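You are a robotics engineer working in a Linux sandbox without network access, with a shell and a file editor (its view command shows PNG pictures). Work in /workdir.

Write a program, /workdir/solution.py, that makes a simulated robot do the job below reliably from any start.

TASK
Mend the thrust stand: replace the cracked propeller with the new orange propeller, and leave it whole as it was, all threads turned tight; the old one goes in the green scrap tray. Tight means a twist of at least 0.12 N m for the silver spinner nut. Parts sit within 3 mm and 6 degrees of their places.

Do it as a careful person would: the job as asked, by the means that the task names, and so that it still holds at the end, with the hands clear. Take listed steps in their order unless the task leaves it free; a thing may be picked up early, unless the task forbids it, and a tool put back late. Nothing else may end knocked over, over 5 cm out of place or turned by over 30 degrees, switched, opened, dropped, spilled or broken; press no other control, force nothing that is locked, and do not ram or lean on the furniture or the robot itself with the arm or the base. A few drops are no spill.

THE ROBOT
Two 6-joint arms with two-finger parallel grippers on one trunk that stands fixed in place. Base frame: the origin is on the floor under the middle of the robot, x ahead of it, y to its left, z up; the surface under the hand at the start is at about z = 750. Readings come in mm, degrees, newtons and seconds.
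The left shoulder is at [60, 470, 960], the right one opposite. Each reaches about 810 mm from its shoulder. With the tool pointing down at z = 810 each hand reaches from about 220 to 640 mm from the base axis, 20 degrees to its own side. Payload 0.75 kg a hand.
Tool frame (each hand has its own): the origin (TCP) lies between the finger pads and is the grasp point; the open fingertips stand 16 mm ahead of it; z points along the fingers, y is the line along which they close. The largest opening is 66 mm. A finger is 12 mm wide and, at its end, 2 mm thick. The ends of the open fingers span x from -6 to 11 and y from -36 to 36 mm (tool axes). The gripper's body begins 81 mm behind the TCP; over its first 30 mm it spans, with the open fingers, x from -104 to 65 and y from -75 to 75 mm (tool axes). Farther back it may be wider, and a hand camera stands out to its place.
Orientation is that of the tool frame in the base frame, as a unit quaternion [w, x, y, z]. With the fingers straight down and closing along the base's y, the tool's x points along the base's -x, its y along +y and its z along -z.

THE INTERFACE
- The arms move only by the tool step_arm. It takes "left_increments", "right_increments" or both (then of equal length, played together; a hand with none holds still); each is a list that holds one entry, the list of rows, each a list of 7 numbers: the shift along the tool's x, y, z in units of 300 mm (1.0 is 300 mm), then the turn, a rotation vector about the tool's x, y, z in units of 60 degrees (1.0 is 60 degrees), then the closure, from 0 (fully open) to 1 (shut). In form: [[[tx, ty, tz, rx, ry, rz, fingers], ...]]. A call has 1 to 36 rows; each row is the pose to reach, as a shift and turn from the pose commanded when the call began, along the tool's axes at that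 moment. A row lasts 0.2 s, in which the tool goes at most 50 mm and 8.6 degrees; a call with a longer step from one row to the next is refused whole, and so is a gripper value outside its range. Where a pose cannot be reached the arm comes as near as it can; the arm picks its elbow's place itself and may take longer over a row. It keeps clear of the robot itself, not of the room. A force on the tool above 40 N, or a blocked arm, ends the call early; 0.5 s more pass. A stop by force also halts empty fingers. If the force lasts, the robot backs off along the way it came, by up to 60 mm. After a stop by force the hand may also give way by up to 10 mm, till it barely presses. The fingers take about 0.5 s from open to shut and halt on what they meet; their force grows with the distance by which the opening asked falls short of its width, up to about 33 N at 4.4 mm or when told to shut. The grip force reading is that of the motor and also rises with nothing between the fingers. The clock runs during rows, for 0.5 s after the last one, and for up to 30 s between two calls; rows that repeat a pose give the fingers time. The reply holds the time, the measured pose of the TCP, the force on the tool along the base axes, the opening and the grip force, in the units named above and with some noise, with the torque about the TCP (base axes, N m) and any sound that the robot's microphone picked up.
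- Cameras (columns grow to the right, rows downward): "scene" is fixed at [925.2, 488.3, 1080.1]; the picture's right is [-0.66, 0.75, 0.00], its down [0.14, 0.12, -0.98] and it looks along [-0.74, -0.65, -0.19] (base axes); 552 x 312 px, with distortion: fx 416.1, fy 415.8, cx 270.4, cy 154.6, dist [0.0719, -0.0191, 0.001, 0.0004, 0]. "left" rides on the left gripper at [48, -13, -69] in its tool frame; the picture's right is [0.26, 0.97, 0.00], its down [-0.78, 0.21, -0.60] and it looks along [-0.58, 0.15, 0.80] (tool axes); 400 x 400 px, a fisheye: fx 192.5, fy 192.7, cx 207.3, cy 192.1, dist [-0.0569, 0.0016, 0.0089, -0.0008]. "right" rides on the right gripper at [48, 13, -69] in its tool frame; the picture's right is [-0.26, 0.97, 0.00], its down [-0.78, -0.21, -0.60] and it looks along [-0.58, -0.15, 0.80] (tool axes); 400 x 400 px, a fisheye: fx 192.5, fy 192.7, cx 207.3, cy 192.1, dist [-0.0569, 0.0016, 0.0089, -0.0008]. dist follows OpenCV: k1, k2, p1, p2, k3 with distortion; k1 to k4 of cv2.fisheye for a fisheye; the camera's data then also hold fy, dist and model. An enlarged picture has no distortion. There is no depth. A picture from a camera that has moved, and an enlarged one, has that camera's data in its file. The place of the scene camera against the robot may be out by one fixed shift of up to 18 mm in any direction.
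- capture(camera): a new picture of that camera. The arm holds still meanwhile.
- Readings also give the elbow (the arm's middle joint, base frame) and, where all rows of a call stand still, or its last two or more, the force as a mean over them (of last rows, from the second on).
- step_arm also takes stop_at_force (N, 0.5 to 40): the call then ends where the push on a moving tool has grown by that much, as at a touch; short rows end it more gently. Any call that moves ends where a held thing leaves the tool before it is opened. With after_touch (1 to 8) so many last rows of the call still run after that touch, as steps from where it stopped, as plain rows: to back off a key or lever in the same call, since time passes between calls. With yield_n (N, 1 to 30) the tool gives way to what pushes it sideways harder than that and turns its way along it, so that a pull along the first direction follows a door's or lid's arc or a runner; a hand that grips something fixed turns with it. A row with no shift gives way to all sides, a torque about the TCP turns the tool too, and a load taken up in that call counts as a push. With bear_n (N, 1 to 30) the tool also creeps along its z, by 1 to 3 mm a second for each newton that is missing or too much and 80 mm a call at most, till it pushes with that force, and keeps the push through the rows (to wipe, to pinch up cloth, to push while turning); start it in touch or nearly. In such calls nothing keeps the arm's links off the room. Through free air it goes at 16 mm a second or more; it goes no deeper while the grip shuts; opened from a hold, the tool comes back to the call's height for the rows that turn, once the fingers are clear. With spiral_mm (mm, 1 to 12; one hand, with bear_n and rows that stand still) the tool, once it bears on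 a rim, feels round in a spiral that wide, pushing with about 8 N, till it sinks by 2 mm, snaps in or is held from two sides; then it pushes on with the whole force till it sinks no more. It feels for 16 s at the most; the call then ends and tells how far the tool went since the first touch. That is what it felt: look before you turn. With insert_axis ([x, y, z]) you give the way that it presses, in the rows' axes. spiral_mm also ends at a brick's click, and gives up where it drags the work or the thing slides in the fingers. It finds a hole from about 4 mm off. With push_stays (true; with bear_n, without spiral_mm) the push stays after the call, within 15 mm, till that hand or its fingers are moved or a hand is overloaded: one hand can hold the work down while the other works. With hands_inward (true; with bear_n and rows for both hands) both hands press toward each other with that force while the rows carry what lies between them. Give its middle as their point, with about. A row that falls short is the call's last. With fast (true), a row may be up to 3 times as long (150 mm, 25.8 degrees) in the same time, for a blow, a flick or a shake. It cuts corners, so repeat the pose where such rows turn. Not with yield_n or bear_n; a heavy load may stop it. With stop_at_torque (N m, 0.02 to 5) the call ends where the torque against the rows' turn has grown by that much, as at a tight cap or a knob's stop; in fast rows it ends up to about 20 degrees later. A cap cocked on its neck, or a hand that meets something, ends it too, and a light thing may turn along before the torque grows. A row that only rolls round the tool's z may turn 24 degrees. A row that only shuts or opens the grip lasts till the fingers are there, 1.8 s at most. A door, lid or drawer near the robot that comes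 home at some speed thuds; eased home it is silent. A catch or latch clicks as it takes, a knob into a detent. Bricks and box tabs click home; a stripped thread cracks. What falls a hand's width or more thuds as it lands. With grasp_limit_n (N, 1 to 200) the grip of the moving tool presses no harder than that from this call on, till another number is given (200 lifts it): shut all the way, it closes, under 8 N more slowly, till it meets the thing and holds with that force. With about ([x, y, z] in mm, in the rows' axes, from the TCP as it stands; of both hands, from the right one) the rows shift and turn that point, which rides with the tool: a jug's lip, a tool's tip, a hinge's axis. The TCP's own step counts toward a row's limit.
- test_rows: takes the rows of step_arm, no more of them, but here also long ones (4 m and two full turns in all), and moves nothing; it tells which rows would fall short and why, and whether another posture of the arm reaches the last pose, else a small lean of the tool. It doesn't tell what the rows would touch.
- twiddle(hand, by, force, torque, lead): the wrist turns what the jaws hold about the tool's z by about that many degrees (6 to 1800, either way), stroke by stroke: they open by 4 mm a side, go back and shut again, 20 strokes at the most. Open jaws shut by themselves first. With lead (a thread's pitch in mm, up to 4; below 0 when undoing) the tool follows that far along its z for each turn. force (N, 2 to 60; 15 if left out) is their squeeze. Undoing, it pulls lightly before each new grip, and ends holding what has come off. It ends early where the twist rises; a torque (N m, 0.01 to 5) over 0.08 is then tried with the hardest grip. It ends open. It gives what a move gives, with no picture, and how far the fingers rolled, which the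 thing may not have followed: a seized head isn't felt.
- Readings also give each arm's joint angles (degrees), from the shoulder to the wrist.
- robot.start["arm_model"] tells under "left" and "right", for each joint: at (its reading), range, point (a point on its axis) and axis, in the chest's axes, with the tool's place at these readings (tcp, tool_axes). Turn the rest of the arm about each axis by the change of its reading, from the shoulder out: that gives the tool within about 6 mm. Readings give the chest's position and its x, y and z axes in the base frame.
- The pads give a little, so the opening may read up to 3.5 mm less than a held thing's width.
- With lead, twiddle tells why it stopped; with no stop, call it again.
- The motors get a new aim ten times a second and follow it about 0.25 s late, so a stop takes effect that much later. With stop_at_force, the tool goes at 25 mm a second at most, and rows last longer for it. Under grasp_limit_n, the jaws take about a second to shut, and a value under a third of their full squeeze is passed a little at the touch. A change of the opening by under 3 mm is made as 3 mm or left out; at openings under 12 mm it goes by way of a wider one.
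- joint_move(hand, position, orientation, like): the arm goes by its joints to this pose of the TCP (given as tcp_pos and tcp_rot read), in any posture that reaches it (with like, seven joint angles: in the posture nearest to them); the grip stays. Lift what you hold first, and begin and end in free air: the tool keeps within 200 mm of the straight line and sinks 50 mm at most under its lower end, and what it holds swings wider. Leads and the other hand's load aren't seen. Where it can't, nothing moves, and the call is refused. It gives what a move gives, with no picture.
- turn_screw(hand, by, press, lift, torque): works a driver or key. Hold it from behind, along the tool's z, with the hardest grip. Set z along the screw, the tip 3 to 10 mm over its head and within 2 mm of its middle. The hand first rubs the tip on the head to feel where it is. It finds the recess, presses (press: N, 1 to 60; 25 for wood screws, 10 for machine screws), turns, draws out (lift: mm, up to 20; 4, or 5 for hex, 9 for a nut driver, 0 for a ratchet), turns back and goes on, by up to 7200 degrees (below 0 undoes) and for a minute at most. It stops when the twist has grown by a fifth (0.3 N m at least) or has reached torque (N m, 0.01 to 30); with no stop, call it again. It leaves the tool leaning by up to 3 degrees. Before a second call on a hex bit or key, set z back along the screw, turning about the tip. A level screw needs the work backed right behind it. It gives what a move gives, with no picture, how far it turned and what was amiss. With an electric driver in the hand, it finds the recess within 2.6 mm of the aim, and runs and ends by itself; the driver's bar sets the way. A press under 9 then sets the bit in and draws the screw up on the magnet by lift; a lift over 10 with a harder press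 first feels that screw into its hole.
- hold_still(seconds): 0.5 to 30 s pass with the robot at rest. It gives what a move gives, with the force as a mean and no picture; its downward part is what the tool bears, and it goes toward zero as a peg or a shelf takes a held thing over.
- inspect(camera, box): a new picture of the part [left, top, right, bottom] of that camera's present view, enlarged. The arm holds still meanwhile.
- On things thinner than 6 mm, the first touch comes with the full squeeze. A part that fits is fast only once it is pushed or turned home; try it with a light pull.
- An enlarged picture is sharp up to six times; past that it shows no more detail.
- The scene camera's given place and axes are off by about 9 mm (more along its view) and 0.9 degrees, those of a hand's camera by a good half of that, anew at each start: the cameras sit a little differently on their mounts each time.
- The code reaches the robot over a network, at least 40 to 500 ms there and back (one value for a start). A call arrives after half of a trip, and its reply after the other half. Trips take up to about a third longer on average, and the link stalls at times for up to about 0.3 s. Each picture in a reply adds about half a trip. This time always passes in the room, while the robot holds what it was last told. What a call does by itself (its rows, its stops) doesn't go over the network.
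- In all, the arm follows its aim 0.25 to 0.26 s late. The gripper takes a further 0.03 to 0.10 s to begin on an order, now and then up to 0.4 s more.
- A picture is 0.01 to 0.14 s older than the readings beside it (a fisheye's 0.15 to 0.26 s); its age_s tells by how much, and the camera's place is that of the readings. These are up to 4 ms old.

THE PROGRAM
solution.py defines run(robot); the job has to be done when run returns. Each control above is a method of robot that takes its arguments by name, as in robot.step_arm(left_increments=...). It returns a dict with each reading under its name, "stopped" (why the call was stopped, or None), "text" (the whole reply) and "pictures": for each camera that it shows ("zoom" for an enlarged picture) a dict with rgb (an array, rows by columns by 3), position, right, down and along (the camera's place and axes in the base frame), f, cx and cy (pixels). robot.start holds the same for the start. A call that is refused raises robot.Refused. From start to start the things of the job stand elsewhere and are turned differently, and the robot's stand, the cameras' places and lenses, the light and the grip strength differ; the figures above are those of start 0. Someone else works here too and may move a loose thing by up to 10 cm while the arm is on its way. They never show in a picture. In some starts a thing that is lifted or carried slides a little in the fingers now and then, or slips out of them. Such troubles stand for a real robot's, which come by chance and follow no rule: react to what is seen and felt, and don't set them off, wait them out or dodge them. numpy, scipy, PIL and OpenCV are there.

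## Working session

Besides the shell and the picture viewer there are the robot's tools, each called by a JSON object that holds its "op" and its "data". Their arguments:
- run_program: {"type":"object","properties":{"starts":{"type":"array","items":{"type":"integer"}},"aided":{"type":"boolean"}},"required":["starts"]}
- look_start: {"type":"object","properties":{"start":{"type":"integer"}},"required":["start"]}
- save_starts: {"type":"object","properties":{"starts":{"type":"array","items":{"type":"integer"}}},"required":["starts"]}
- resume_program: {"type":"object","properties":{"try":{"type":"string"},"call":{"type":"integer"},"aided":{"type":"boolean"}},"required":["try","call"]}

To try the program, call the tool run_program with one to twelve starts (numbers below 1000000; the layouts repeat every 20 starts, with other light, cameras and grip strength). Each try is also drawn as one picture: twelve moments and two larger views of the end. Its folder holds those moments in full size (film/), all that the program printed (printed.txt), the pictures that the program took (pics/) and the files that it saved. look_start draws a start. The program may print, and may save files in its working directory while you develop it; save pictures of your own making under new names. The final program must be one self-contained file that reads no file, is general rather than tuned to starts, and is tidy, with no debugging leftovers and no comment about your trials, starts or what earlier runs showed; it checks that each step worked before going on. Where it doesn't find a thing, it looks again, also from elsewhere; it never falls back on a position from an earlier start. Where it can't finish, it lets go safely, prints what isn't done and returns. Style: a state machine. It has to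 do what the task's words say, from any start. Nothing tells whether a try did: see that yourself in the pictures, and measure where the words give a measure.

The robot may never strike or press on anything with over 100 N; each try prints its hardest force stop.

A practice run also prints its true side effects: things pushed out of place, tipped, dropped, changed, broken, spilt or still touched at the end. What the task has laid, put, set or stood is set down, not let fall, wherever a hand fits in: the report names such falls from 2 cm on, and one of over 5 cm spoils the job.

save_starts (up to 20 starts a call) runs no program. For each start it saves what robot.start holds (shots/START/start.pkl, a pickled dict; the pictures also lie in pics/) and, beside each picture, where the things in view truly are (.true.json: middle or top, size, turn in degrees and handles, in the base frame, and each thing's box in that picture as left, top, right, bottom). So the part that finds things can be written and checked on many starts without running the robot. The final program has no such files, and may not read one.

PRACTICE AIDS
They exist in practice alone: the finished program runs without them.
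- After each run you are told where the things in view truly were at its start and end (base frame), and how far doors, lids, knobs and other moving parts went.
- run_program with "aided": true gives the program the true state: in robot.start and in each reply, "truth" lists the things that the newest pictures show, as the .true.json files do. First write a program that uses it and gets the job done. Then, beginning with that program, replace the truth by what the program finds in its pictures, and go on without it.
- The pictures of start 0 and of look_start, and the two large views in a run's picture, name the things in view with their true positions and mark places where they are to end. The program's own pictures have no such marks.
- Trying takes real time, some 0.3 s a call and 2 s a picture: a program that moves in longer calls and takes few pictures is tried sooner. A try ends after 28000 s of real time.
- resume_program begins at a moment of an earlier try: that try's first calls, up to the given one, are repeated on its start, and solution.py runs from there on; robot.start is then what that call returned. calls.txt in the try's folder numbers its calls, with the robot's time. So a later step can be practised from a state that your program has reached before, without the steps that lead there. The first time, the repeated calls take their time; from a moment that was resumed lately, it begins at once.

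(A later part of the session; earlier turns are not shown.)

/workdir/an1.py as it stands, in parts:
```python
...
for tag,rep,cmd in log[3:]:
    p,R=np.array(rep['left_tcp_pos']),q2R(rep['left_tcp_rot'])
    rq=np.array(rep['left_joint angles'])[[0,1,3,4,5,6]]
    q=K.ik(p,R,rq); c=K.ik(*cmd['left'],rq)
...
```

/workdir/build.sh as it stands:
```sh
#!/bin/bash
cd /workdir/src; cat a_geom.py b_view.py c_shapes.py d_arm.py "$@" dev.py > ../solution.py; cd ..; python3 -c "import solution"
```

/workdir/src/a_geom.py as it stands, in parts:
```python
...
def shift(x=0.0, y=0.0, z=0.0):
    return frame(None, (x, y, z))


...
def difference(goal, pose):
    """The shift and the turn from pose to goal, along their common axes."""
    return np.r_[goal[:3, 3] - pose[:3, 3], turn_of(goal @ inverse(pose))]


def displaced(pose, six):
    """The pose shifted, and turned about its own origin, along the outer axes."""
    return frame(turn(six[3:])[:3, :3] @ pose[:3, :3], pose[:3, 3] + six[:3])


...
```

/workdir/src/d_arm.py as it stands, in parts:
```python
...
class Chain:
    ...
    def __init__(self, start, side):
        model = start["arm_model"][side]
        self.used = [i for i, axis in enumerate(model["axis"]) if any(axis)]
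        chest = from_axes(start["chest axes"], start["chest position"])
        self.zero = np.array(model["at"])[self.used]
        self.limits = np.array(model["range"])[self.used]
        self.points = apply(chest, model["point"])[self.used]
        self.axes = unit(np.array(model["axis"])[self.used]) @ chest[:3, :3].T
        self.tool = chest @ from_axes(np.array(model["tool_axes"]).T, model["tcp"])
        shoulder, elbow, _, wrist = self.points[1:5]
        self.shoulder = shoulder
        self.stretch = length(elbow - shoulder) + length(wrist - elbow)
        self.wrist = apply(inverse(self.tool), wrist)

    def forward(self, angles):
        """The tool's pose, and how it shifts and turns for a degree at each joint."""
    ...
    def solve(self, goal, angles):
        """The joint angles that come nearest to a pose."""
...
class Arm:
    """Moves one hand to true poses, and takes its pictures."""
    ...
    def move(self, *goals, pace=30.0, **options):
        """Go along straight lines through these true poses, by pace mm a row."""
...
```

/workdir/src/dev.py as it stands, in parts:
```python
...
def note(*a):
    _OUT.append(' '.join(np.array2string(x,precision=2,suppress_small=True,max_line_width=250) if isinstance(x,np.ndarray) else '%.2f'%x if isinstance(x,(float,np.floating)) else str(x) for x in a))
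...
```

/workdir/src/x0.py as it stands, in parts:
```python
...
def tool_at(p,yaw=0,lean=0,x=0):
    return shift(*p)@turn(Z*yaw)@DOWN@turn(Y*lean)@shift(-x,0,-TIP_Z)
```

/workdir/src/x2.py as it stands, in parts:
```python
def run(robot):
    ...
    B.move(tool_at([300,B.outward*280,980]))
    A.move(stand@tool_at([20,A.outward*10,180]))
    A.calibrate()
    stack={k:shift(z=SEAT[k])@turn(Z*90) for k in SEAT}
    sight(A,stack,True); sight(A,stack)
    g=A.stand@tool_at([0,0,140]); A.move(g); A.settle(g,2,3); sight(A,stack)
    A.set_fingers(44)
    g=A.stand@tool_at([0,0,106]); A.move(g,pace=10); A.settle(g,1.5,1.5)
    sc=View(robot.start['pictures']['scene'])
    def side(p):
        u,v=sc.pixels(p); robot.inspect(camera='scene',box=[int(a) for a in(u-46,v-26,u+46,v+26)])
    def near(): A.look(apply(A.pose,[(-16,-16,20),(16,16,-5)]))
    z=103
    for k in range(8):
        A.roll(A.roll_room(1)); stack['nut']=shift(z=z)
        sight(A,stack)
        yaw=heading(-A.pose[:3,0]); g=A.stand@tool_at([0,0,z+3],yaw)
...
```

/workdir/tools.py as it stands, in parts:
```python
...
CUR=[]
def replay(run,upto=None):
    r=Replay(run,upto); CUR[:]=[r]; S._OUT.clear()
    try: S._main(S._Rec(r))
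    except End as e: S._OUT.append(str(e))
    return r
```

View /workdir/tmp/m.png

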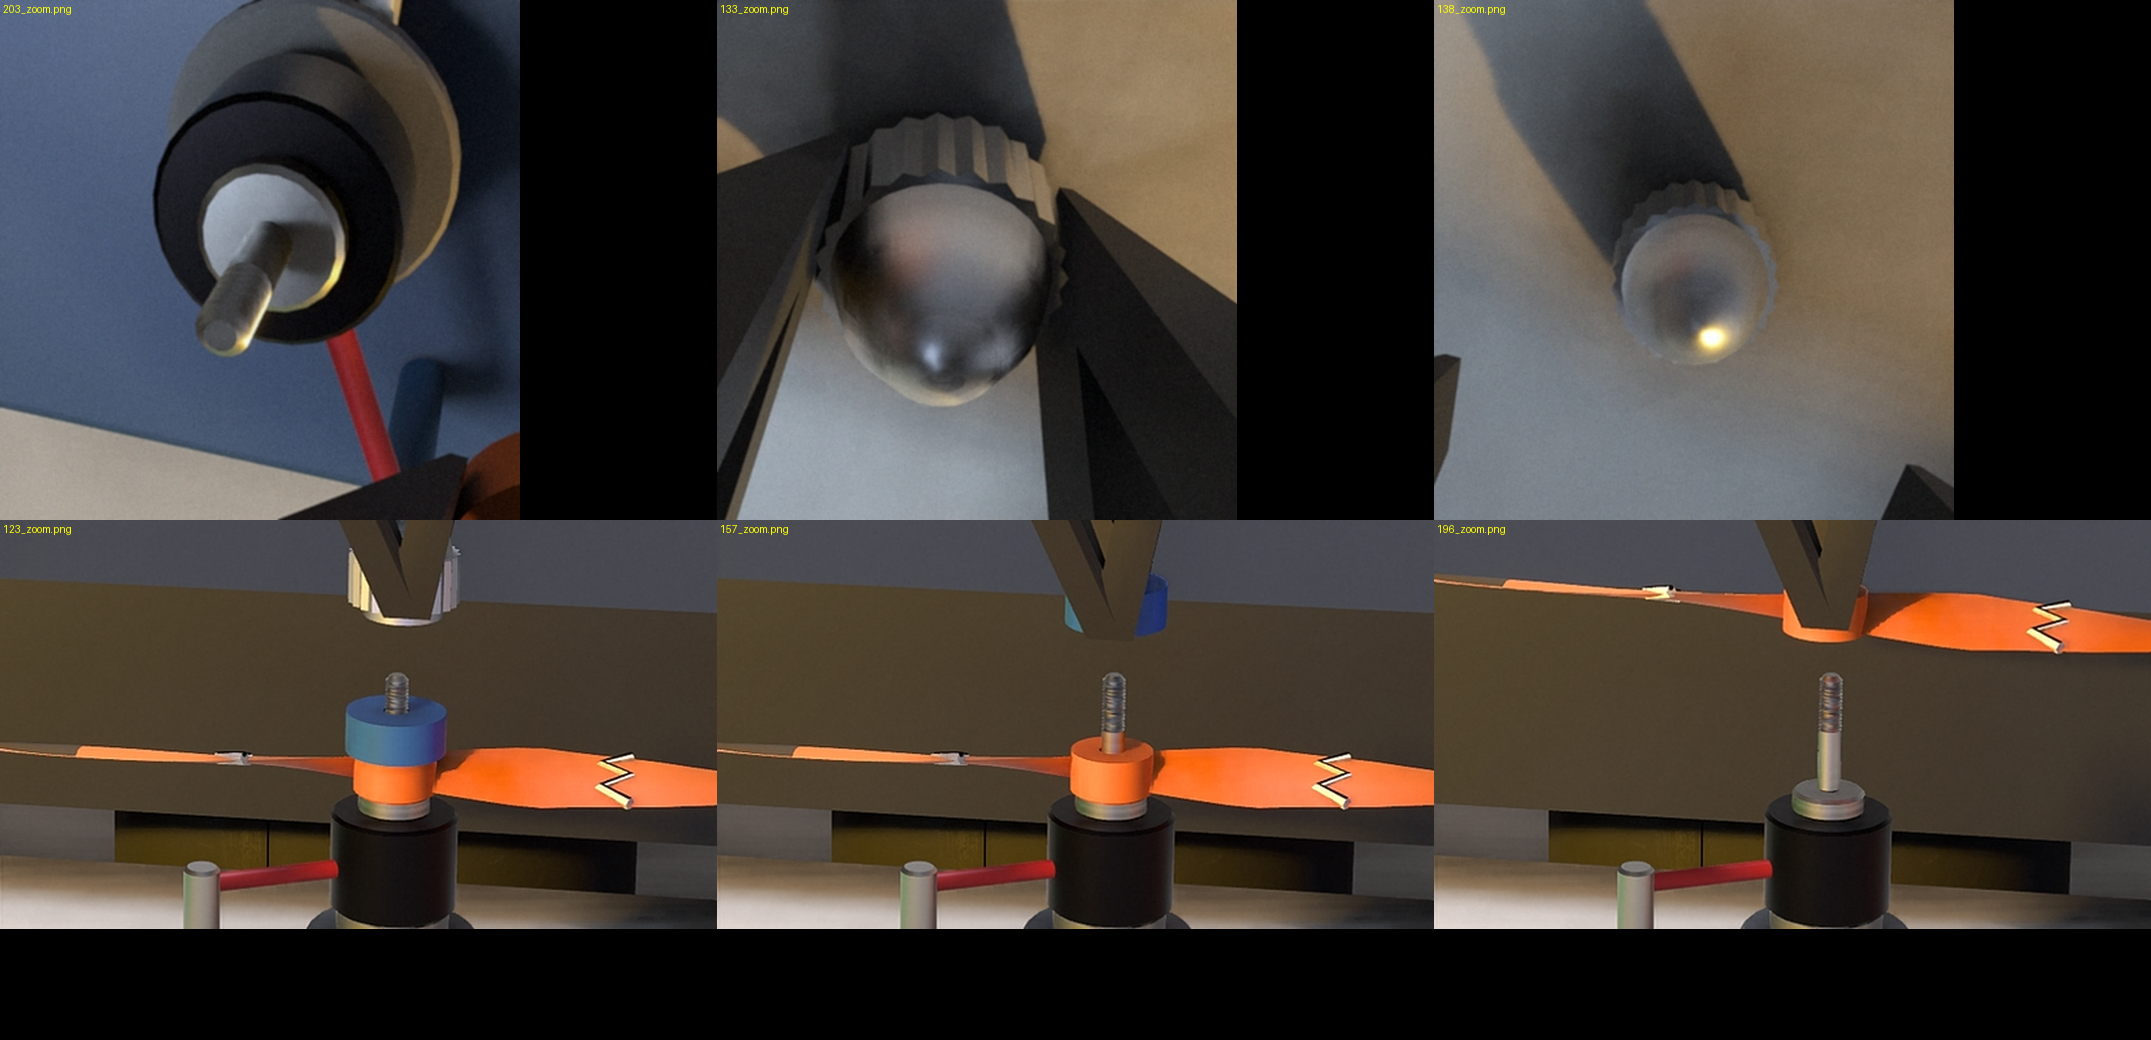

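```bash
cd /workdir && cat > an7.py <<'E'
from tools import *
rows=[]
p0=S.Arm.play
def play(self,aims,**o):
    a0=self.angles.copy(); k0=self.chain.solve(self.aim,self.angles)
    r=p0(self,aims,**o)
    if self.side=='left': rows.append((CUR[0].i,self.angles-a0,self.chain.solve(self.aim,self.angles)-k0,self.chain.solve(self.aim,self.angles)-self.angles,self.slack.copy(),self.closure,len(aims)))
    return r
S.Arm.play=play
replay(sys.argv[1])
for i,d,c,e,s,cl,n in rows[int(sys.argv[2]):int(sys.argv[3])]:
    print(i,n,'%.1f'%cl,' | '.join('c%6.2f m%6.2f e%5.2f'%(c[j],d[j],e[j]) for j in range(5)))
E
python3 an7.py 009_start7 2 75
```

```text
8 3 0.3 c  0.00 m -0.03 e 0.17 | c  0.00 m -0.00 e 0.23 | c -0.00 m  0.29 e 0.62 | c  0.00 m -0.32 e 0.06 | c  0.00 m -0.21 e-0.23
9 5 0.3 c -0.45 m  0.05 e-0.33 | c  2.32 m  2.15 e 0.39 | c  3.16 m  3.22 e 0.55 | c  0.36 m -0.04 e 0.46 | c -4.83 m -4.96 e-0.11
10 3 0.3 c -0.13 m -0.19 e-0.28 | c -1.30 m  0.05 e-0.96 | c -0.75 m -0.20 e 0.00 | c  0.38 m  0.50 e 0.33 | c  0.27 m  0.44 e-0.28
11 2 0.3 c  0.31 m -0.00 e 0.03 | c -0.31 m -0.06 e-1.21 | c -0.15 m -0.06 e-0.09 | c -0.35 m -0.12 e 0.10 | c -0.17 m -0.35 e-0.10
12 2 0.3 c  0.09 m  0.02 e 0.10 | c -0.25 m  0.00 e-1.47 | c -0.09 m -0.39 e 0.21 | c -0.01 m -0.08 e 0.17 | c  0.18 m  0.74 e-0.66
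13 12 0.3 c  0.69 m  0.66 e 0.13 | c -1.74 m -2.17 e-1.03 | c  3.19 m  3.16 e 0.24 | c -1.93 m -2.15 e 0.39 | c -3.86 m -4.24 e-0.28
15 2 0.3 c  0.26 m  0.17 e 0.22 | c -0.67 m -0.52 e-1.19 | c  1.38 m  1.05 e 0.58 | c  0.50 m  0.31 e 0.58 | c -0.94 m -1.11 e-0.11
16 2 0.3 c  0.09 m -0.00 e 0.32 | c  1.30 m  0.03 e 0.09 | c -0.75 m -0.05 e-0.12 | c  0.13 m  0.49 e 0.22 | c  0.31 m  0.25 e-0.05
17 2 0.3 c  0.09 m  0.12 e 0.29 | c  0.25 m  0.23 e 0.11 | c -0.03 m -0.27 e 0.12 | c -0.36 m -0.06 e-0.08 | c  0.07 m  0.39 e-0.37
18 2 0.3 c -0.16 m -0.01 e 0.14 | c  0.03 m -0.06 e 0.20 | c  0.75 m  0.46 e 0.41 | c -0.30 m -0.55 e 0.17 | c -0.32 m -0.88 e 0.18
19 2 0.3 c -0.07 m -0.02 e 0.09 | c  0.08 m  0.02 e 0.26 | c -0.75 m -0.06 e-0.28 | c  0.35 m  0.22 e 0.31 | c  0.55 m  0.45 e 0.28
20 3 1.0 c  0.00 m -0.03 e 0.11 | c  0.00 m  0.31 e-0.05 | c -0.00 m -0.58 e 0.31 | c -0.00 m  0.01 e 0.30 | c  0.00 m  0.85 e-0.57
21 17 1.0 c -0.31 m -0.41 e 0.22 | c -0.05 m  0.03 e-0.13 | c -0.09 m -0.22 e 0.44 | c  0.87 m  0.92 e 0.25 | c  0.13 m  0.30 e-0.73
22 3 0.3 c  0.00 m  0.01 e 0.21 | c -0.00 m  0.04 e-0.16 | c  0.00 m -0.06 e 0.50 | c -0.00 m  0.00 e 0.25 | c -0.00 m  0.03 e-0.76
23 16 0.3 c  0.33 m  0.35 e 0.19 | c  0.01 m -0.04 e-0.12 | c  0.01 m  0.14 e 0.38 | c -0.93 m -0.85 e 0.17 | c -0.00 m -0.36 e-0.40
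25 2 0.3 c  0.03 m  0.00 e 0.21 | c -1.20 m -0.03 e-1.29 | c  0.60 m  0.25 e 0.73 | c  0.01 m -0.10 e 0.28 | c -0.78 m -0.92 e-0.26
26 2 0.3 c  0.02 m -0.01 e 0.24 | c -0.25 m -0.38 e-1.16 | c  0.23 m  0.49 e 0.47 | c  0.13 m  0.17 e 0.25 | c  0.30 m -0.09 e 0.13
27 3 1.0 c  0.00 m  0.00 e 0.24 | c -0.00 m  0.05 e-1.21 | c  0.00 m -0.09 e 0.56 | c -0.00 m -0.02 e 0.27 | c -0.00 m  0.20 e-0.07
28 17 1.0 c -0.30 m -0.32 e 0.26 | c -0.04 m -0.12 e-1.13 | c -0.10 m  0.00 e 0.46 | c  0.85 m  0.82 e 0.30 | c  0.14 m  0.02 e 0.05
29 3 0.3 c  0.00 m  0.02 e 0.24 | c  0.00 m -0.04 e-1.09 | c -0.00 m  0.03 e 0.43 | c  0.00 m  0.05 e 0.25 | c  0.00 m  0.12 e-0.07
30 16 0.3 c  0.34 m  0.44 e 0.14 | c  0.01 m -0.08 e-1.00 | c  0.01 m  0.10 e 0.34 | c -0.94 m -0.87 e 0.19 | c -0.00 m  0.17 e-0.24
32 2 0.3 c -0.31 m -0.10 e-0.07 | c  1.31 m  0.20 e 0.11 | c -0.77 m -0.50 e 0.07 | c -0.18 m -0.18 e 0.18 | c  0.05 m  0.23 e-0.41
33 2 0.3 c  0.04 m  0.01 e-0.04 | c  0.10 m -0.05 e 0.25 | c  0.75 m  0.23 e 0.59 | c  0.25 m  0.24 e 0.20 | c -0.21 m -0.64 e 0.01
34 2 0.3 c  0.01 m  0.00 e-0.03 | c  0.14 m  0.22 e 0.18 | c -0.75 m -0.25 e 0.09 | c -0.35 m -0.29 e 0.14 | c  0.43 m  0.81 e-0.38
35 2 0.3 c -0.00 m  0.03 e-0.07 | c -1.16 m  0.07 e-1.05 | c  0.75 m -0.10 e 0.94 | c  0.35 m  0.02 e 0.47 | c -0.39 m -0.12 e-0.64
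36 3 1.0 c -0.00 m -0.08 e 0.02 | c  0.00 m -0.07 e-0.97 | c -0.00 m  0.13 e 0.81 | c  0.00 m  0.12 e 0.35 | c  0.00 m -0.29 e-0.36
37 17 1.0 c -0.30 m -0.34 e 0.05 | c -0.05 m -0.07 e-0.95 | c -0.09 m  0.00 e 0.71 | c  0.86 m  1.04 e 0.17 | c  0.14 m -0.15 e-0.06
38 3 0.3 c  0.00 m  0.04 e 0.01 | c  0.00 m -0.13 e-0.82 | c -0.00 m  0.21 e 0.50 | c  0.00 m -0.07 e 0.25 | c  0.00 m  0.07 e-0.14
39 16 0.3 c  0.34 m  0.31 e 0.04 | c  0.01 m  0.06 e-0.88 | c  0.01 m  0.11 e 0.40 | c -0.93 m -0.78 e 0.10 | c -0.00 m -0.06 e-0.08
41 2 0.3 c  0.26 m -0.02 e 0.32 | c  0.71 m  0.02 e-0.19 | c -0.64 m -0.40 e 0.17 | c -0.12 m  0.03 e-0.05 | c  0.39 m  0.76 e-0.45
42 2 0.3 c  0.08 m  0.19 e 0.21 | c  0.20 m -0.05 e 0.06 | c -0.02 m  0.03 e 0.12 | c -0.14 m -0.39 e 0.20 | c -0.38 m -0.26 e-0.57
43 3 1.0 c  0.00 m -0.08 e 0.28 | c -0.00 m  0.02 e 0.04 | c  0.00 m -0.04 e 0.16 | c -0.00 m -0.08 e 0.28 | c -0.00 m -0.06 e-0.50
44 17 1.0 c -0.30 m -0.25 e 0.23 | c -0.05 m  0.02 e-0.03 | c -0.09 m -0.27 e 0.34 | c  0.86 m  0.68 e 0.45 | c  0.14 m  0.36 e-0.72
45 3 0.3 c  0.00 m  0.08 e 0.15 | c -0.00 m -0.10 e 0.07 | c  0.00 m  0.20 e 0.14 | c -0.00 m  0.04 e 0.41 | c -0.00 m -0.23 e-0.49
46 16 0.3 c  0.33 m  0.38 e 0.10 | c  0.01 m  0.11 e-0.04 | c  0.02 m -0.10 e 0.26 | c -0.91 m -0.80 e 0.30 | c -0.01 m -0.46 e-0.03
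48 2 0.3 c -0.49 m -0.21 e-0.18 | c -0.39 m  0.04 e-0.47 | c  0.78 m  0.19 e 0.85 | c  0.57 m  0.69 e 0.18 | c  0.36 m  0.37 e-0.04
49 2 0.3 c -0.10 m -0.05 e-0.24 | c -0.59 m  0.02 e-1.09 | c -0.13 m -0.03 e 0.76 | c -0.35 m -0.29 e 0.12 | c -0.03 m  0.21 e-0.29
50 2 0.3 c -0.05 m  0.00 e-0.29 | c -0.10 m -0.00 e-1.18 | c  0.05 m -0.01 e 0.83 | c  0.09 m -0.00 e 0.21 | c -0.23 m  0.02 e-0.54
51 2 0.3 c -0.06 m -0.09 e-0.26 | c -0.09 m -0.12 e-1.15 | c  0.05 m  0.21 e 0.67 | c  0.07 m -0.10 e 0.38 | c -0.25 m -0.60 e-0.19
52 2 0.3 c  0.17 m -0.01 e-0.08 | c  0.48 m  0.00 e-0.67 | c -0.73 m  0.02 e-0.07 | c  0.19 m  0.10 e 0.47 | c  0.35 m -0.09 e 0.25
53 3 1.0 c -0.00 m -0.01 e-0.07 | c  0.00 m -0.02 e-0.65 | c -0.00 m  0.02 e-0.09 | c  0.00 m  0.00 e 0.47 | c  0.00 m  0.00 e 0.25
54 17 1.0 c -0.29 m -0.32 e-0.05 | c -0.04 m  0.05 e-0.74 | c -0.10 m -0.29 e 0.10 | c  0.82 m  1.03 e 0.26 | c  0.15 m  0.33 e 0.07
55 3 0.3 c  0.00 m -0.01 e-0.04 | c -0.00 m -0.02 e-0.73 | c  0.00 m  0.01 e 0.09 | c -0.00 m  0.10 e 0.16 | c -0.00 m -0.03 e 0.10
56 16 0.3 c  0.33 m  0.32 e-0.02 | c  0.01 m -0.08 e-0.64 | c  0.01 m -0.21 e 0.31 | c -0.93 m -0.97 e 0.20 | c -0.00 m  0.32 e-0.22
58 2 0.3 c  0.22 m -0.03 e 0.22 | c  0.39 m -0.02 e-0.22 | c  0.56 m  0.02 e 0.85 | c -0.23 m -0.22 e 0.18 | c -0.10 m  0.12 e-0.44
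59 2 0.3 c  0.11 m  0.01 e 0.33 | c  0.30 m  0.09 e-0.02 | c  0.19 m  0.17 e 0.87 | c  0.28 m  0.28 e 0.19 | c -0.22 m -0.33 e-0.33
60 3 1.0 c  0.00 m  0.04 e 0.29 | c  0.00 m -0.06 e 0.04 | c -0.00 m  0.13 e 0.73 | c  0.00 m -0.24 e 0.43 | c  0.00 m -0.20 e-0.13
61 17 1.0 c -0.30 m -0.29 e 0.28 | c -0.04 m -0.02 e 0.02 | c -0.10 m -0.09 e 0.73 | c  0.83 m  0.88 e 0.37 | c  0.15 m  0.13 e-0.11
62 3 0.3 c -0.00 m  0.03 e 0.25 | c  0.00 m -0.04 e 0.06 | c -0.00 m  0.35 e 0.38 | c  0.00 m  0.14 e 0.23 | c  0.00 m -0.23 e 0.12
63 16 0.3 c  0.33 m  0.40 e 0.18 | c  0.01 m  0.04 e 0.02 | c  0.01 m  0.02 e 0.37 | c -0.91 m -0.80 e 0.12 | c -0.01 m  0.17 e-0.05
65 2 0.3 c -0.24 m -0.07 e 0.02 | c -0.21 m  0.00 e-0.19 | c -0.73 m -0.18 e-0.17 | c -0.26 m -0.34 e 0.20 | c  0.52 m  0.66 e-0.19
66 2 0.3 c  0.08 m  0.06 e 0.04 | c -0.23 m  0.03 e-0.46 | c -0.29 m -0.70 e 0.23 | c  0.35 m  0.18 e 0.37 | c -0.29 m  0.12 e-0.60
67 2 0.3 c -0.10 m -0.02 e-0.04 | c -0.48 m -0.05 e-0.89 | c  0.75 m  0.10 e 0.89 | c -0.35 m -0.18 e 0.21 | c -0.41 m -0.64 e-0.38
68 2 0.3 c -0.03 m -0.01 e-0.06 | c -0.01 m  0.02 e-0.92 | c  0.31 m  0.59 e 0.61 | c  0.35 m  0.37 e 0.19 | c  0.23 m -0.16 e 0.01
69 2 0.3 c -0.01 m  0.01 e-0.08 | c -0.09 m -0.02 e-0.99 | c -0.75 m -0.01 e-0.13 | c -0.35 m -0.14 e-0.01 | c  0.39 m  0.42 e-0.02
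70 2 0.3 c -0.02 m -0.01 e-0.09 | c -0.01 m -0.02 e-0.98 | c -0.27 m -0.64 e 0.24 | c -0.13 m -0.04 e-0.11 | c -0.08 m  0.41 e-0.51
71 2 0.3 c -0.01 m  0.05 e-0.16 | c  0.27 m  0.03 e-0.73 | c  0.75 m  0.20 e 0.79 | c -0.10 m -0.36 e 0.15 | c -0.44 m -0.83 e-0.12
72 2 0.3 c -0.06 m -0.06 e-0.16 | c -0.05 m -0.05 e-0.73 | c  0.17 m  0.17 e 0.79 | c  0.35 m  0.30 e 0.20 | c  0.39 m  0.24 e 0.02
73 3 1.0 c  0.00 m -0.02 e-0.14 | c -0.00 m  0.04 e-0.77 | c  0.00 m -0.06 e 0.85 | c -0.00 m -0.20 e 0.40 | c -0.00 m  0.16 e-0.14
74 17 1.0 c -0.30 m -0.36 e-0.08 | c -0.04 m -0.16 e-0.65 | c -0.10 m  0.07 e 0.68 | c  0.85 m  1.16 e 0.09 | c  0.15 m -0.21 e 0.21
75 3 0.3 c  0.00 m  0.06 e-0.14 | c -0.00 m -0.02 e-0.63 | c  0.00 m  0.06 e 0.62 | c -0.00 m -0.21 e 0.30 | c -0.00 m  0.42 e-0.21
76 16 0.3 c  0.33 m  0.27 e-0.08 | c  0.01 m -0.08 e-0.54 | c  0.02 m  0.16 e 0.48 | c -0.92 m -0.95 e 0.33 | c -0.01 m -0.05 e-0.17
78 2 0.3 c  0.15 m  0.00 e 0.07 | c  0.77 m  0.07 e 0.17 | c -0.29 m -0.11 e 0.29 | c  0.29 m  0.40 e 0.22 | c -0.30 m -0.45 e-0.02
79 2 0.3 c  0.09 m -0.03 e 0.19 | c  0.05 m  0.14 e 0.08 | c  0.45 m -0.03 e 0.77 | c -0.35 m -0.34 e 0.21 | c  0.19 m  0.41 e-0.25
80 3 0.3 c  0.09 m  0.11 e 0.17 | c -1.30 m -0.03 e-1.19 | c  0.16 m  0.27 e 0.66 | c  0.35 m  0.07 e 0.50 | c -0.22 m -0.14 e-0.33
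81 2 0.3 c -0.28 m -0.04 e-0.07 | c -0.06 m  0.06 e-1.31 | c -0.75 m -0.15 e 0.06 | c  0.10 m  0.46 e 0.13 | c -0.08 m -0.10 e-0.31
82 2 0.3 c -0.02 m  0.04 e-0.13 | c -0.12 m -0.07 e-1.36 | c -0.04 m -0.03 e 0.05 | c -0.36 m -0.59 e 0.36 | c  0.04 m -0.04 e-0.23
83 3 1.0 c  0.00 m  0.00 e-0.13 | c  0.00 m -0.07 e-1.29 | c -0.00 m -0.01 e 0.06 | c  0.00 m  0.00 e 0.36 | c  0.00 m  0.08 e-0.31
84 17 1.0 c -0.30 m -0.39 e-0.05 | c -0.04 m -0.17 e-1.16 | c -0.10 m -0.07 e 0.03 | c  0.86 m  0.92 e 0.30 | c  0.14 m  0.03 e-0.20
85 3 0.3 c  0.00 m -0.01 e-0.04 | c  0.00 m  0.04 e-1.20 | c -0.00 m -0.13 e 0.16 | c  0.00 m  0.00 e 0.30 | c  0.00 m  0.09 e-0.29
86 9 0.3 c  0.17 m  0.14 e-0.01 | c  2.30 m  2.21 e-1.11 | c -4.11 m -4.05 e 0.09 | c -0.43 m -0.47 e 0.34 | c  5.00 m  4.87 e-0.15
88 6 0.3 c  0.65 m  0.39 e 0.25 | c  1.49 m  0.24 e 0.14 | c -0.29 m -0.11 e-0.09 | c -1.30 m -0.95 e-0.01 | c  0.10 m  0.17 e-0.23
90 2 0.3 c  0.02 m -0.00 e 0.27 | c  0.30 m  0.32 e 0.12 | c -0.24 m -0.27 e-0.06 | c -0.10 m  0.02 e-0.14 | c -0.18 m  0.06 e-0.47
```

```bash
cd /workdir && cat > an7.py <<'E'
from tools import *
rows=[]
p0=S.Arm.play
def play(self,aims,**o):
    k0=self.chain.solve(self.aim,self.angles)
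    r=p0(self,aims,**o)
    if self.side=='left': rows.append((CUR[0].i,np.array(r['left_joint angles'])[self.chain.used],self.angles.copy(),self.chain.solve(self.aim,self.angles),r['left_tcp_pos'],r['left_tcp_rot'],self.closure,difference(self.reading,self.chain.forward(np.array(r['left_joint angles'])[self.chain.used])[0])))
    return r
S.Arm.play=play
replay(sys.argv[1])
for i,raw,ik,cmd,p,q,cl,d in rows[int(sys.argv[2]):int(sys.argv[3])]:
    print(i,'%.1f'%cl,raw[:5],'cmd-raw',(cmd-raw)[:5],'read-fk',d)
print(rows[5][4:6]); print(CUR[0].calls[6][2]['pictures']['zoom'].keys(), {k:v for k,v in CUR[0].calls[6][2]['pictures']['zoom'].items() if k!='rgb'})
E
python3 an7.py 009_start7 2 50
```

```text
8 0.3 [59.9 35.9 66.9 -3.7 77.8] cmd-raw [-0.32  0.9  -0.63  1.51  1.11] read-fk [-0.25 -0.43  0.04 -0.01  1.64 -0.06]
9 0.3 [59.9 38.  70.2 -3.6 72.7] cmd-raw [-0.78  1.12 -0.78  1.77  1.38] read-fk [-0.16 -0.37 -0.14  0.18  1.55  0.02]
10 0.3 [59.8 38.1 69.9 -3.2 73.2] cmd-raw [-0.81 -0.28 -1.23  1.75  1.15] read-fk [ 0.1   0.08 -0.18  0.11  1.64  0.11]
11 0.3 [59.8 38.1 69.8 -3.3 73. ] cmd-raw [-0.51 -0.59 -1.28  1.5   1.18] read-fk [ 0.41 -0.24  0.12 -0.02  1.54 -0.  ]
12 0.3 [59.8 38.1 69.4 -3.3 73.6] cmd-raw [-0.42 -0.84 -0.97  1.49  0.77] read-fk [ 0.21  0.29  0.11  0.15  1.55 -0.02]
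13 0.3 [59.8 37.6 69.4 -3.6 73.2] cmd-raw [ 0.27 -2.08  2.22 -0.15 -2.69] read-fk [ 0.36  0.12 -0.33 -1.07 -1.16 -0.04]
15 0.3 [59.9 37.1 70.4 -3.3 72.1] cmd-raw [ 0.43 -2.25  2.6   0.05 -2.54] read-fk [-0.32  0.02 -0.37 -1.06 -1.13 -0.12]
16 0.3 [60.  37.1 70.5 -2.9 72.3] cmd-raw [ 0.42 -0.95  1.75 -0.21 -2.42] read-fk [ 0.5  -0.12  0.1  -1.16 -1.1  -0.14]
17 0.3 [60.1 37.3 70.2 -3.  72.7] cmd-raw [ 0.41 -0.89  2.02 -0.47 -2.76] read-fk [ 0.15 -0.18 -0.32 -1.14 -1.04 -0.11]
18 0.3 [60.1 37.3 70.5 -3.6 71.9] cmd-raw [ 0.25 -0.87  2.47 -0.17 -2.28] read-fk [-0.19  0.18 -0.53 -1.15 -0.98 -0.06]
19 0.3 [60.1 37.3 70.5 -3.3 72.3] cmd-raw [ 0.19 -0.79  1.72 -0.12 -2.13] read-fk [ 0.26  0.34 -0.47 -1.09 -1.04 -0.12]
20 1.0 [60.  37.6 70.1 -3.3 73. ] cmd-raw [ 0.29 -1.09  2.12 -0.12 -2.83] read-fk [-0.11 -0.41  0.32 -1.12 -1.06 -0.04]
21 1.0 [59.9 37.7 69.8 -3.3 73.4] cmd-raw [ 0.08 -1.23  2.33  0.75 -3.1 ] read-fk [-0.33 -0.5   0.41 -1.61 -0.34 -0.08]
22 0.3 [60.  37.7 69.8 -3.3 73.4] cmd-raw [-0.02 -1.23  2.33  0.75 -3.1 ] read-fk [ 0.44 -0.23  0.41 -1.61 -0.34 -0.08]
23 0.3 [60.  37.7 69.7 -3.2 73.2] cmd-raw [ 0.31 -1.23  2.44 -0.28 -2.9 ] read-fk [ 0.19  0.16 -0.26 -1.15 -1.1  -0.12]
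25 0.3 [60.  37.6 70.  -3.3 72.3] cmd-raw [ 0.34 -2.33  2.75 -0.17 -2.77] read-fk [ 0.25 -0.03 -0.57 -1.16 -1.1   0.  ]
26 0.3 [60.  37.3 70.5 -3.3 72.1] cmd-raw [ 0.35 -2.27  2.48 -0.04 -2.28] read-fk [-0.25 -0.02  0.13 -1.22 -0.96  0.01]
27 1.0 [60.  37.2 70.6 -3.3 72.2] cmd-raw [ 0.35 -2.17  2.38 -0.04 -2.38] read-fk [-0.   -0.33 -0.27 -1.16 -0.95  0.01]
28 1.0 [60.  37.2 70.5 -3.3 72.3] cmd-raw [ 0.05 -2.22  2.38  0.81 -2.33] read-fk [ 0.06 -0.09  0.13 -1.59 -0.32 -0.11]
29 0.3 [60.  37.2 70.5 -3.2 72.4] cmd-raw [ 0.05 -2.22  2.38  0.71 -2.43] read-fk [ 0.02  0.07  0.35 -1.55 -0.36 -0.14]
30 0.3 [60.  37.1 70.5 -3.1 72.6] cmd-raw [ 0.39 -2.11  2.39 -0.33 -2.64] read-fk [-0.77 -0.05 -0.13 -1.07 -1.12 -0.08]
32 0.3 [60.  37.3 70.1 -3.4 72.8] cmd-raw [ 0.08 -1.    2.02 -0.21 -2.78] read-fk [-0.17 -0.16  0.31 -1.17 -1.05 -0.14]
33 0.3 [60.  37.3 70.3 -3.2 72.3] cmd-raw [ 0.12 -0.91  2.57 -0.15 -2.49] read-fk [-0.13 -0.59  0.65 -1.32 -1.09 -0.18]
34 0.3 [60.  37.5 70.  -3.4 73.1] cmd-raw [ 0.13 -0.96  2.12 -0.3  -2.87] read-fk [-0.06 -0.2   0.2  -1.22 -1.13 -0.15]
35 0.3 [60.  37.5 70.  -3.3 72.8] cmd-raw [ 0.13 -2.12  2.87 -0.05 -2.96] read-fk [-0.18 -0.02  0.13 -1.05 -1.12 -0.11]
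36 1.0 [60.  37.5 70.  -3.3 72.7] cmd-raw [ 0.13 -2.12  2.87 -0.05 -2.86] read-fk [ 0.15  0.08  0.13 -1.22 -1.09 -0.01]
37 1.0 [60.  37.3 70.2 -3.2 72.4] cmd-raw [-0.18 -1.97  2.58  0.7  -2.42] read-fk [ 0.24 -0.05 -0.25 -1.55 -0.28  0.05]
38 0.3 [60.  37.3 70.2 -3.2 72.7] cmd-raw [-0.18 -1.97  2.58  0.7  -2.72] read-fk [ 0.05 -0.06 -0.15 -1.64 -0.41 -0.1 ]
39 0.3 [60.  37.2 70.5 -3.1 72.4] cmd-raw [ 0.16 -1.86  2.29 -0.33 -2.42] read-fk [ 0.17  0.02 -0.53 -1.07 -1.03 -0.12]
41 0.3 [60.  37.2 70.2 -3.1 73.1] cmd-raw [ 0.42 -1.15  1.96 -0.45 -2.73] read-fk [ 0.39 -0.2  -0.24 -1.11 -1.03  0.02]
42 0.3 [60.2 37.2 70.1 -3.5 72.9] cmd-raw [ 0.3  -0.95  2.03 -0.19 -2.91] read-fk [ 0.27  0.14 -0.41 -1.1  -1.   -0.07]
43 1.0 [60.1 37.3 70.  -3.6 73. ] cmd-raw [ 0.4  -1.05  2.13 -0.09 -3.01] read-fk [ 0.2  -0.39  0.07 -1.28 -1.08 -0.05]
44 1.0 [60.1 37.3 69.9 -3.7 73.1] cmd-raw [ 0.1  -1.1   2.14  0.87 -2.98] read-fk [-0.12 -0.41  0.55 -1.52 -0.38 -0.09]
45 0.3 [60.2 37.3 69.8 -3.7 73.1] cmd-raw [-0.   -1.1   2.24  0.87 -2.98] read-fk [-0.4   0.09 -0.05 -1.57 -0.35 -0.09]
46 0.3 [60.2 37.3 69.8 -3.5 72.6] cmd-raw [ 0.32 -1.09  2.26 -0.25 -2.48] read-fk [-0.31 -0.27 -0.31 -1.09 -1.16 -0.2 ]
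48 0.3 [60.1 37.3 70.1 -3.  72.9] cmd-raw [-0.06 -1.49  2.74 -0.18 -2.42] read-fk [ 0.13 -0.25 -0.22 -1.17 -1.01 -0.12]
49 0.3 [60.1 37.3 70.1 -3.3 73. ] cmd-raw [-0.16 -2.08  2.61 -0.23 -2.56] read-fk [ 0.32  0.16 -0.27 -1.08 -0.95 -0.14]
50 0.3 [60.1 37.3 70.1 -3.3 73.1] cmd-raw [-0.22 -2.18  2.66 -0.14 -2.88] read-fk [ 0.49 -0.15 -0.18 -1.17 -1.01  0.  ]
51 0.3 [59.9 37.3 70.2 -3.3 72.6] cmd-raw [-0.08 -2.27  2.62 -0.07 -2.63] read-fk [-0.13 -0.49  0.43 -1.22 -1.14 -0.18]
52 0.3 [59.9 37.3 70.2 -3.2 72.5] cmd-raw [ 0.1  -1.79  1.89  0.02 -2.18] read-fk [-0.11 -0.33  0.35 -1.18 -1.12 -0.2 ]
53 1.0 [59.9 37.3 70.2 -3.2 72.5] cmd-raw [ 0.1  -1.79  1.89  0.02 -2.18] read-fk [-0.11 -0.23  0.45 -1.18 -1.12 -0.2 ]
54 1.0 [59.9 37.2 70.1 -3.  72.7] cmd-raw [-0.19 -1.73  1.89  0.64 -2.23] read-fk [ 0.13 -0.33 -0.12 -1.47 -0.4  -0.12]
55 0.3 [59.9 37.2 70.1 -3.  72.7] cmd-raw [-0.19 -1.73  1.89  0.64 -2.23] read-fk [-0.07 -0.53 -0.02 -1.56 -0.34  0.01]
56 0.3 [59.9 37.2 69.7 -3.  73.1] cmd-raw [ 0.14 -1.72  2.3  -0.29 -2.63] read-fk [-0.04 -0.02 -0.12 -1.1  -1.12 -0.19]
58 0.3 [59.9 37.2 69.7 -3.2 73.3] cmd-raw [ 0.36 -1.32  2.86 -0.32 -2.93] read-fk [ 0.31 -0.06 -0.05 -1.17 -1.17 -0.11]
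59 0.3 [59.9 37.2 70.1 -3.  72.8] cmd-raw [ 0.47 -1.03  2.65 -0.23 -2.65] read-fk [ 0.25 -0.55  0.28 -1.17 -1.09 -0.15]
60 1.0 [60.  37.2 70.1 -3.3 72.7] cmd-raw [ 0.37 -1.03  2.65  0.07 -2.55] read-fk [ 0.38 -0.16  0.13 -1.22 -1.04 -0.13]
61 1.0 [60.  37.1 70.1 -3.3 72.8] cmd-raw [ 0.08 -0.97  2.55  0.9  -2.5 ] read-fk [ 0.22 -0.43 -0.27 -1.59 -0.31 -0.04]
([328.7, 30.8, 867.9], [0.02, 0.034, 0.999, 0.02])
dict_keys(['position', 'right', 'down', 'along', 'f', 'cx', 'cy', 'age_s', 'rgb']) {'position': array([276.9,  17.6, 970.2]), 'right': array([-0.2 ,  0.98,  0.02]), 'down': array([0.76, 0.14, 0.64]), 'along': array([ 0.62,  0.14, -0.77]), 'f': 344.6, 'cx': 184.9, 'cy': 400.1, 'age_s': 0.208}
```

```bash
cd /workdir && cat > an8.py <<'E'
from tools import *
np.set_printoptions(precision=4)
st,calls=pickle.load(open('runs/009_start7/log.pkl','rb'))
m=st['arm_model']['left']; print(m['tool_axes'],m['tcp'],m['at'],st['left_joint angles'],st['left_tcp_rot'],st['left_tcp_pos'],m['range'])
w,*q=st['left_tcp_rot']; print(Rotation.from_quat([*q,w]).as_matrix())
print(m['axis'],m['point'])
E
python3 an8.py
```

```text
[[-0.9999, 0.0029, 0.0138], [0.0032, 0.9998, 0.0175], [-0.0137, 0.0175, -0.9998]] [328.2, 130.5, 37.1] [51.68, 15.86, 0.0, 80.93, 0.03, 84.51, 51.46] [51.7, 15.9, 0.0, 80.9, 0.0, 84.5, 51.5] [-0.007, 0.002, 1.0, 0.009] [328.2, 130.8, 997.1] [[-175.0, 175.0], [-104.0, 70.0], [0.0, 0.0], [2.0, 178.0], [-175.0, 175.0], [-105.0, 126.0], [-175.0, 175.0]]
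[[-0.9999  0.0041 -0.014 ]
 [ 0.0039  0.9998  0.018 ]
 [ 0.014   0.018  -0.9997]]
[[0.0, 0.0, -1.0], [0.7846, 0.62, 0.0], [0.0, 0.0, 0.0], [0.7846, 0.62, 0.0], [-0.6157, 0.7791, 0.1182], [0.7846, 0.6201, -0.0005], [0.0145, -0.0175, 0.9997]] [[60.0, 470.0, -48.1], [60.0, 470.0, 0.0], [60.0, 470.0, 0.0], [146.3, 360.7, 272.3], [269.5, 204.9, 248.7], [331.0, 127.0, 236.8], [329.5, 128.9, 132.1]]
```

```bash
cd /workdir && sed -i 's/from_axes(np.array(model\["tool_axes"\]).T, model\["tcp"\])/from_axes(model["tool_axes"], model["tcp"])/' src/d_arm.py && cat > src/x3.py <<'E'
def run(robot):
    L,R=Arm(robot,'left'),Arm(robot,'right')
    A=L; R.move(tool_at([300,-280,980]))
    g=tool_at([400,60,900],-90); A.move(g)
    base=A.chain.solve(A.aim,A.angles); F0=A.chain.forward(base)[0]; aim0=A.aim
    def go(tag,*ds):
        r=A.play([displaced(aim0,difference(A.chain.forward(base+d)[0],F0)) for d in ds])
        note(tag,ds[-1][:5],'ang',(A.angles-base)[:5],'raw',(np.array(r['left_joint angles'])[A.chain.used]-base)[:5],'xyz',difference(A.reading,aim0)[:3])
    for k in range(4): go('still',np.zeros(6),np.zeros(6))
    for k in range(2): go('still',*[np.zeros(6)]*8)
    for j in (1,2,0):
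        for v in (.3,.6,.9,1.2,1.5,1.2,.9,.6,.3,0,-.3,-.6,-.9,-1.2,-1.5,0):
            d=np.eye(6)[j]*v; go('j%d'%(j+1),d,d)
    amp=np.array([.5,1.2,.8,.5,.4,0])
    for k in range(6):
        d=np.random.default_rng(k).normal(size=6)*[1,1,1,1,1,0]; go('away',d,d)
        go('dither',*[amp*(1-i/8)*(-1)**i for i in range(9) for _ in range(2)])
    for k in range(16):
        r=A.play([shift(z=-k)@aim0]*2); note('down',k,difference(A.reading,aim0))
    for k in range(15,-1,-1):
        r=A.play([shift(z=-k)@aim0]*2); note('up',k,difference(A.reading,aim0))
E
./build.sh x0.py x3.py
```

```text
(no output)
```

{"op": "run_program", "data": {"starts": [0]}}

```text
start 0: the program ran to its end; ended at 132 s after 100 calls; force stops 0; side effects: none; picture: runs/010_start0/film.png
truly, at the start (base frame, mm): new orange propeller middle [374.0, 177.0, 772.0], turned -27.0 degrees; blue thrust washer middle [425.0, 30.0, 848.0], turned -90.0 degrees; silver spinner nut middle [425.0, 30.0, 867.0], turned -90.0 degrees; cracked propeller middle [425.0, 30.0, 839.0], turned -90.0 degrees; green scrap tray top [427.0, -176.0, 754.0], turned -104.0 degrees; green scrap tray middle [427.0, -176.0, 761.0], turned -104.0 degrees; roll stick middle [395.0, 402.0, 816.0], turned to -0.0 degrees (shut -25.0, open 25.0); propeller peg middle [374.0, 177.0, 763.0], turned -117.0 degrees; thrust stand middle [425.0, 30.0, 806.0], turned -90.0 degrees; transmitter power button middle [395.0, 450.0, 792.0], slid to -0.0 (shut 0.0, open 2.0); radio transmitter middle [418.0, 450.0, 771.0], turned -90.0 degrees; throttle stick middle [383.0, 498.0, 813.0], turned to -25.0 degrees (shut -25.0, open 25.0); red propeller nut middle [686.0, -180.0, 947.0], turned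 -90.0 degrees; motor bell middle [686.0, -180.0, 925.0], turned to 0.0 degrees (shut 0.0, open 360.0); tare button middle [582.0, 475.0, 772.0], slid to -0.0 (shut 0.0, open 2.0)
truly, at the end (base frame, mm): new orange propeller middle [374.0, 177.0, 772.0], turned -27.0 degrees; blue thrust washer middle [425.0, 30.0, 848.0], turned -90.0 degrees; silver spinner nut middle [425.0, 30.0, 867.0], turned -90.0 degrees; cracked propeller middle [425.0, 30.0, 839.0], turned -90.0 degrees; green scrap tray top [427.0, -176.0, 754.0], turned -104.0 degrees; thrust stand middle [425.0, 30.0, 806.0], turned -90.0 degrees; propeller peg middle [374.0, 177.0, 763.0], turned -117.0 degrees; green scrap tray middle [427.0, -176.0, 761.0], turned -104.0 degrees; roll stick middle [395.0, 402.0, 816.0], turned to -0.0 degrees (shut -25.0, open 25.0); motor bell middle [686.0, -180.0, 925.0], turned to 0.0 degrees (shut 0.0, open 360.0); red propeller nut middle [686.0, -180.0, 947.0], turned -90.0 degrees; voltage checker middle [760.0, 151.0, 756.0], turned -10.0 degrees; transmitter power button middle [395.0, 450.0, 792.0], slid to -0.0 (shut 0.0, open 2.0); radio transmitter middle [418.0, 450.0, 771.0], turned -90.0 degrees; long-nose pliers middle [695.0, -205.0, 759.0], turned -85.0 degrees; pliers handle middle [712.0, -189.0, 759.0], turned to -0.0 degrees (shut 0.0, open 35.0)
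truly, parts that move: roll stick turns from -25 (shut) to 25 (open) degrees: -0 at the start, -0 to -0 on the way, -0 at the end; transmitter power button slides from 0 (shut) to 2 (open) mm: -0 at the start, -0 to -0 on the way, -0 at the end; throttle stick turns from -25 (shut) to 25 (open) degrees: -25 at the start, -25 to -25 on the way, -25 at the end; motor bell turns from 0 (shut) to 360 (open) degrees: 0 at the start, 0 to 0 on the way, 0 at the end; tare button slides from 0 (shut) to 2 (open) mm: -0 at the start, -0 to -0 on the way, -0 at the end; pliers handle turns from 0 (shut) to 35 (open) degrees: -0 at the start, -0 to -0 on the way, -0 at the end
```

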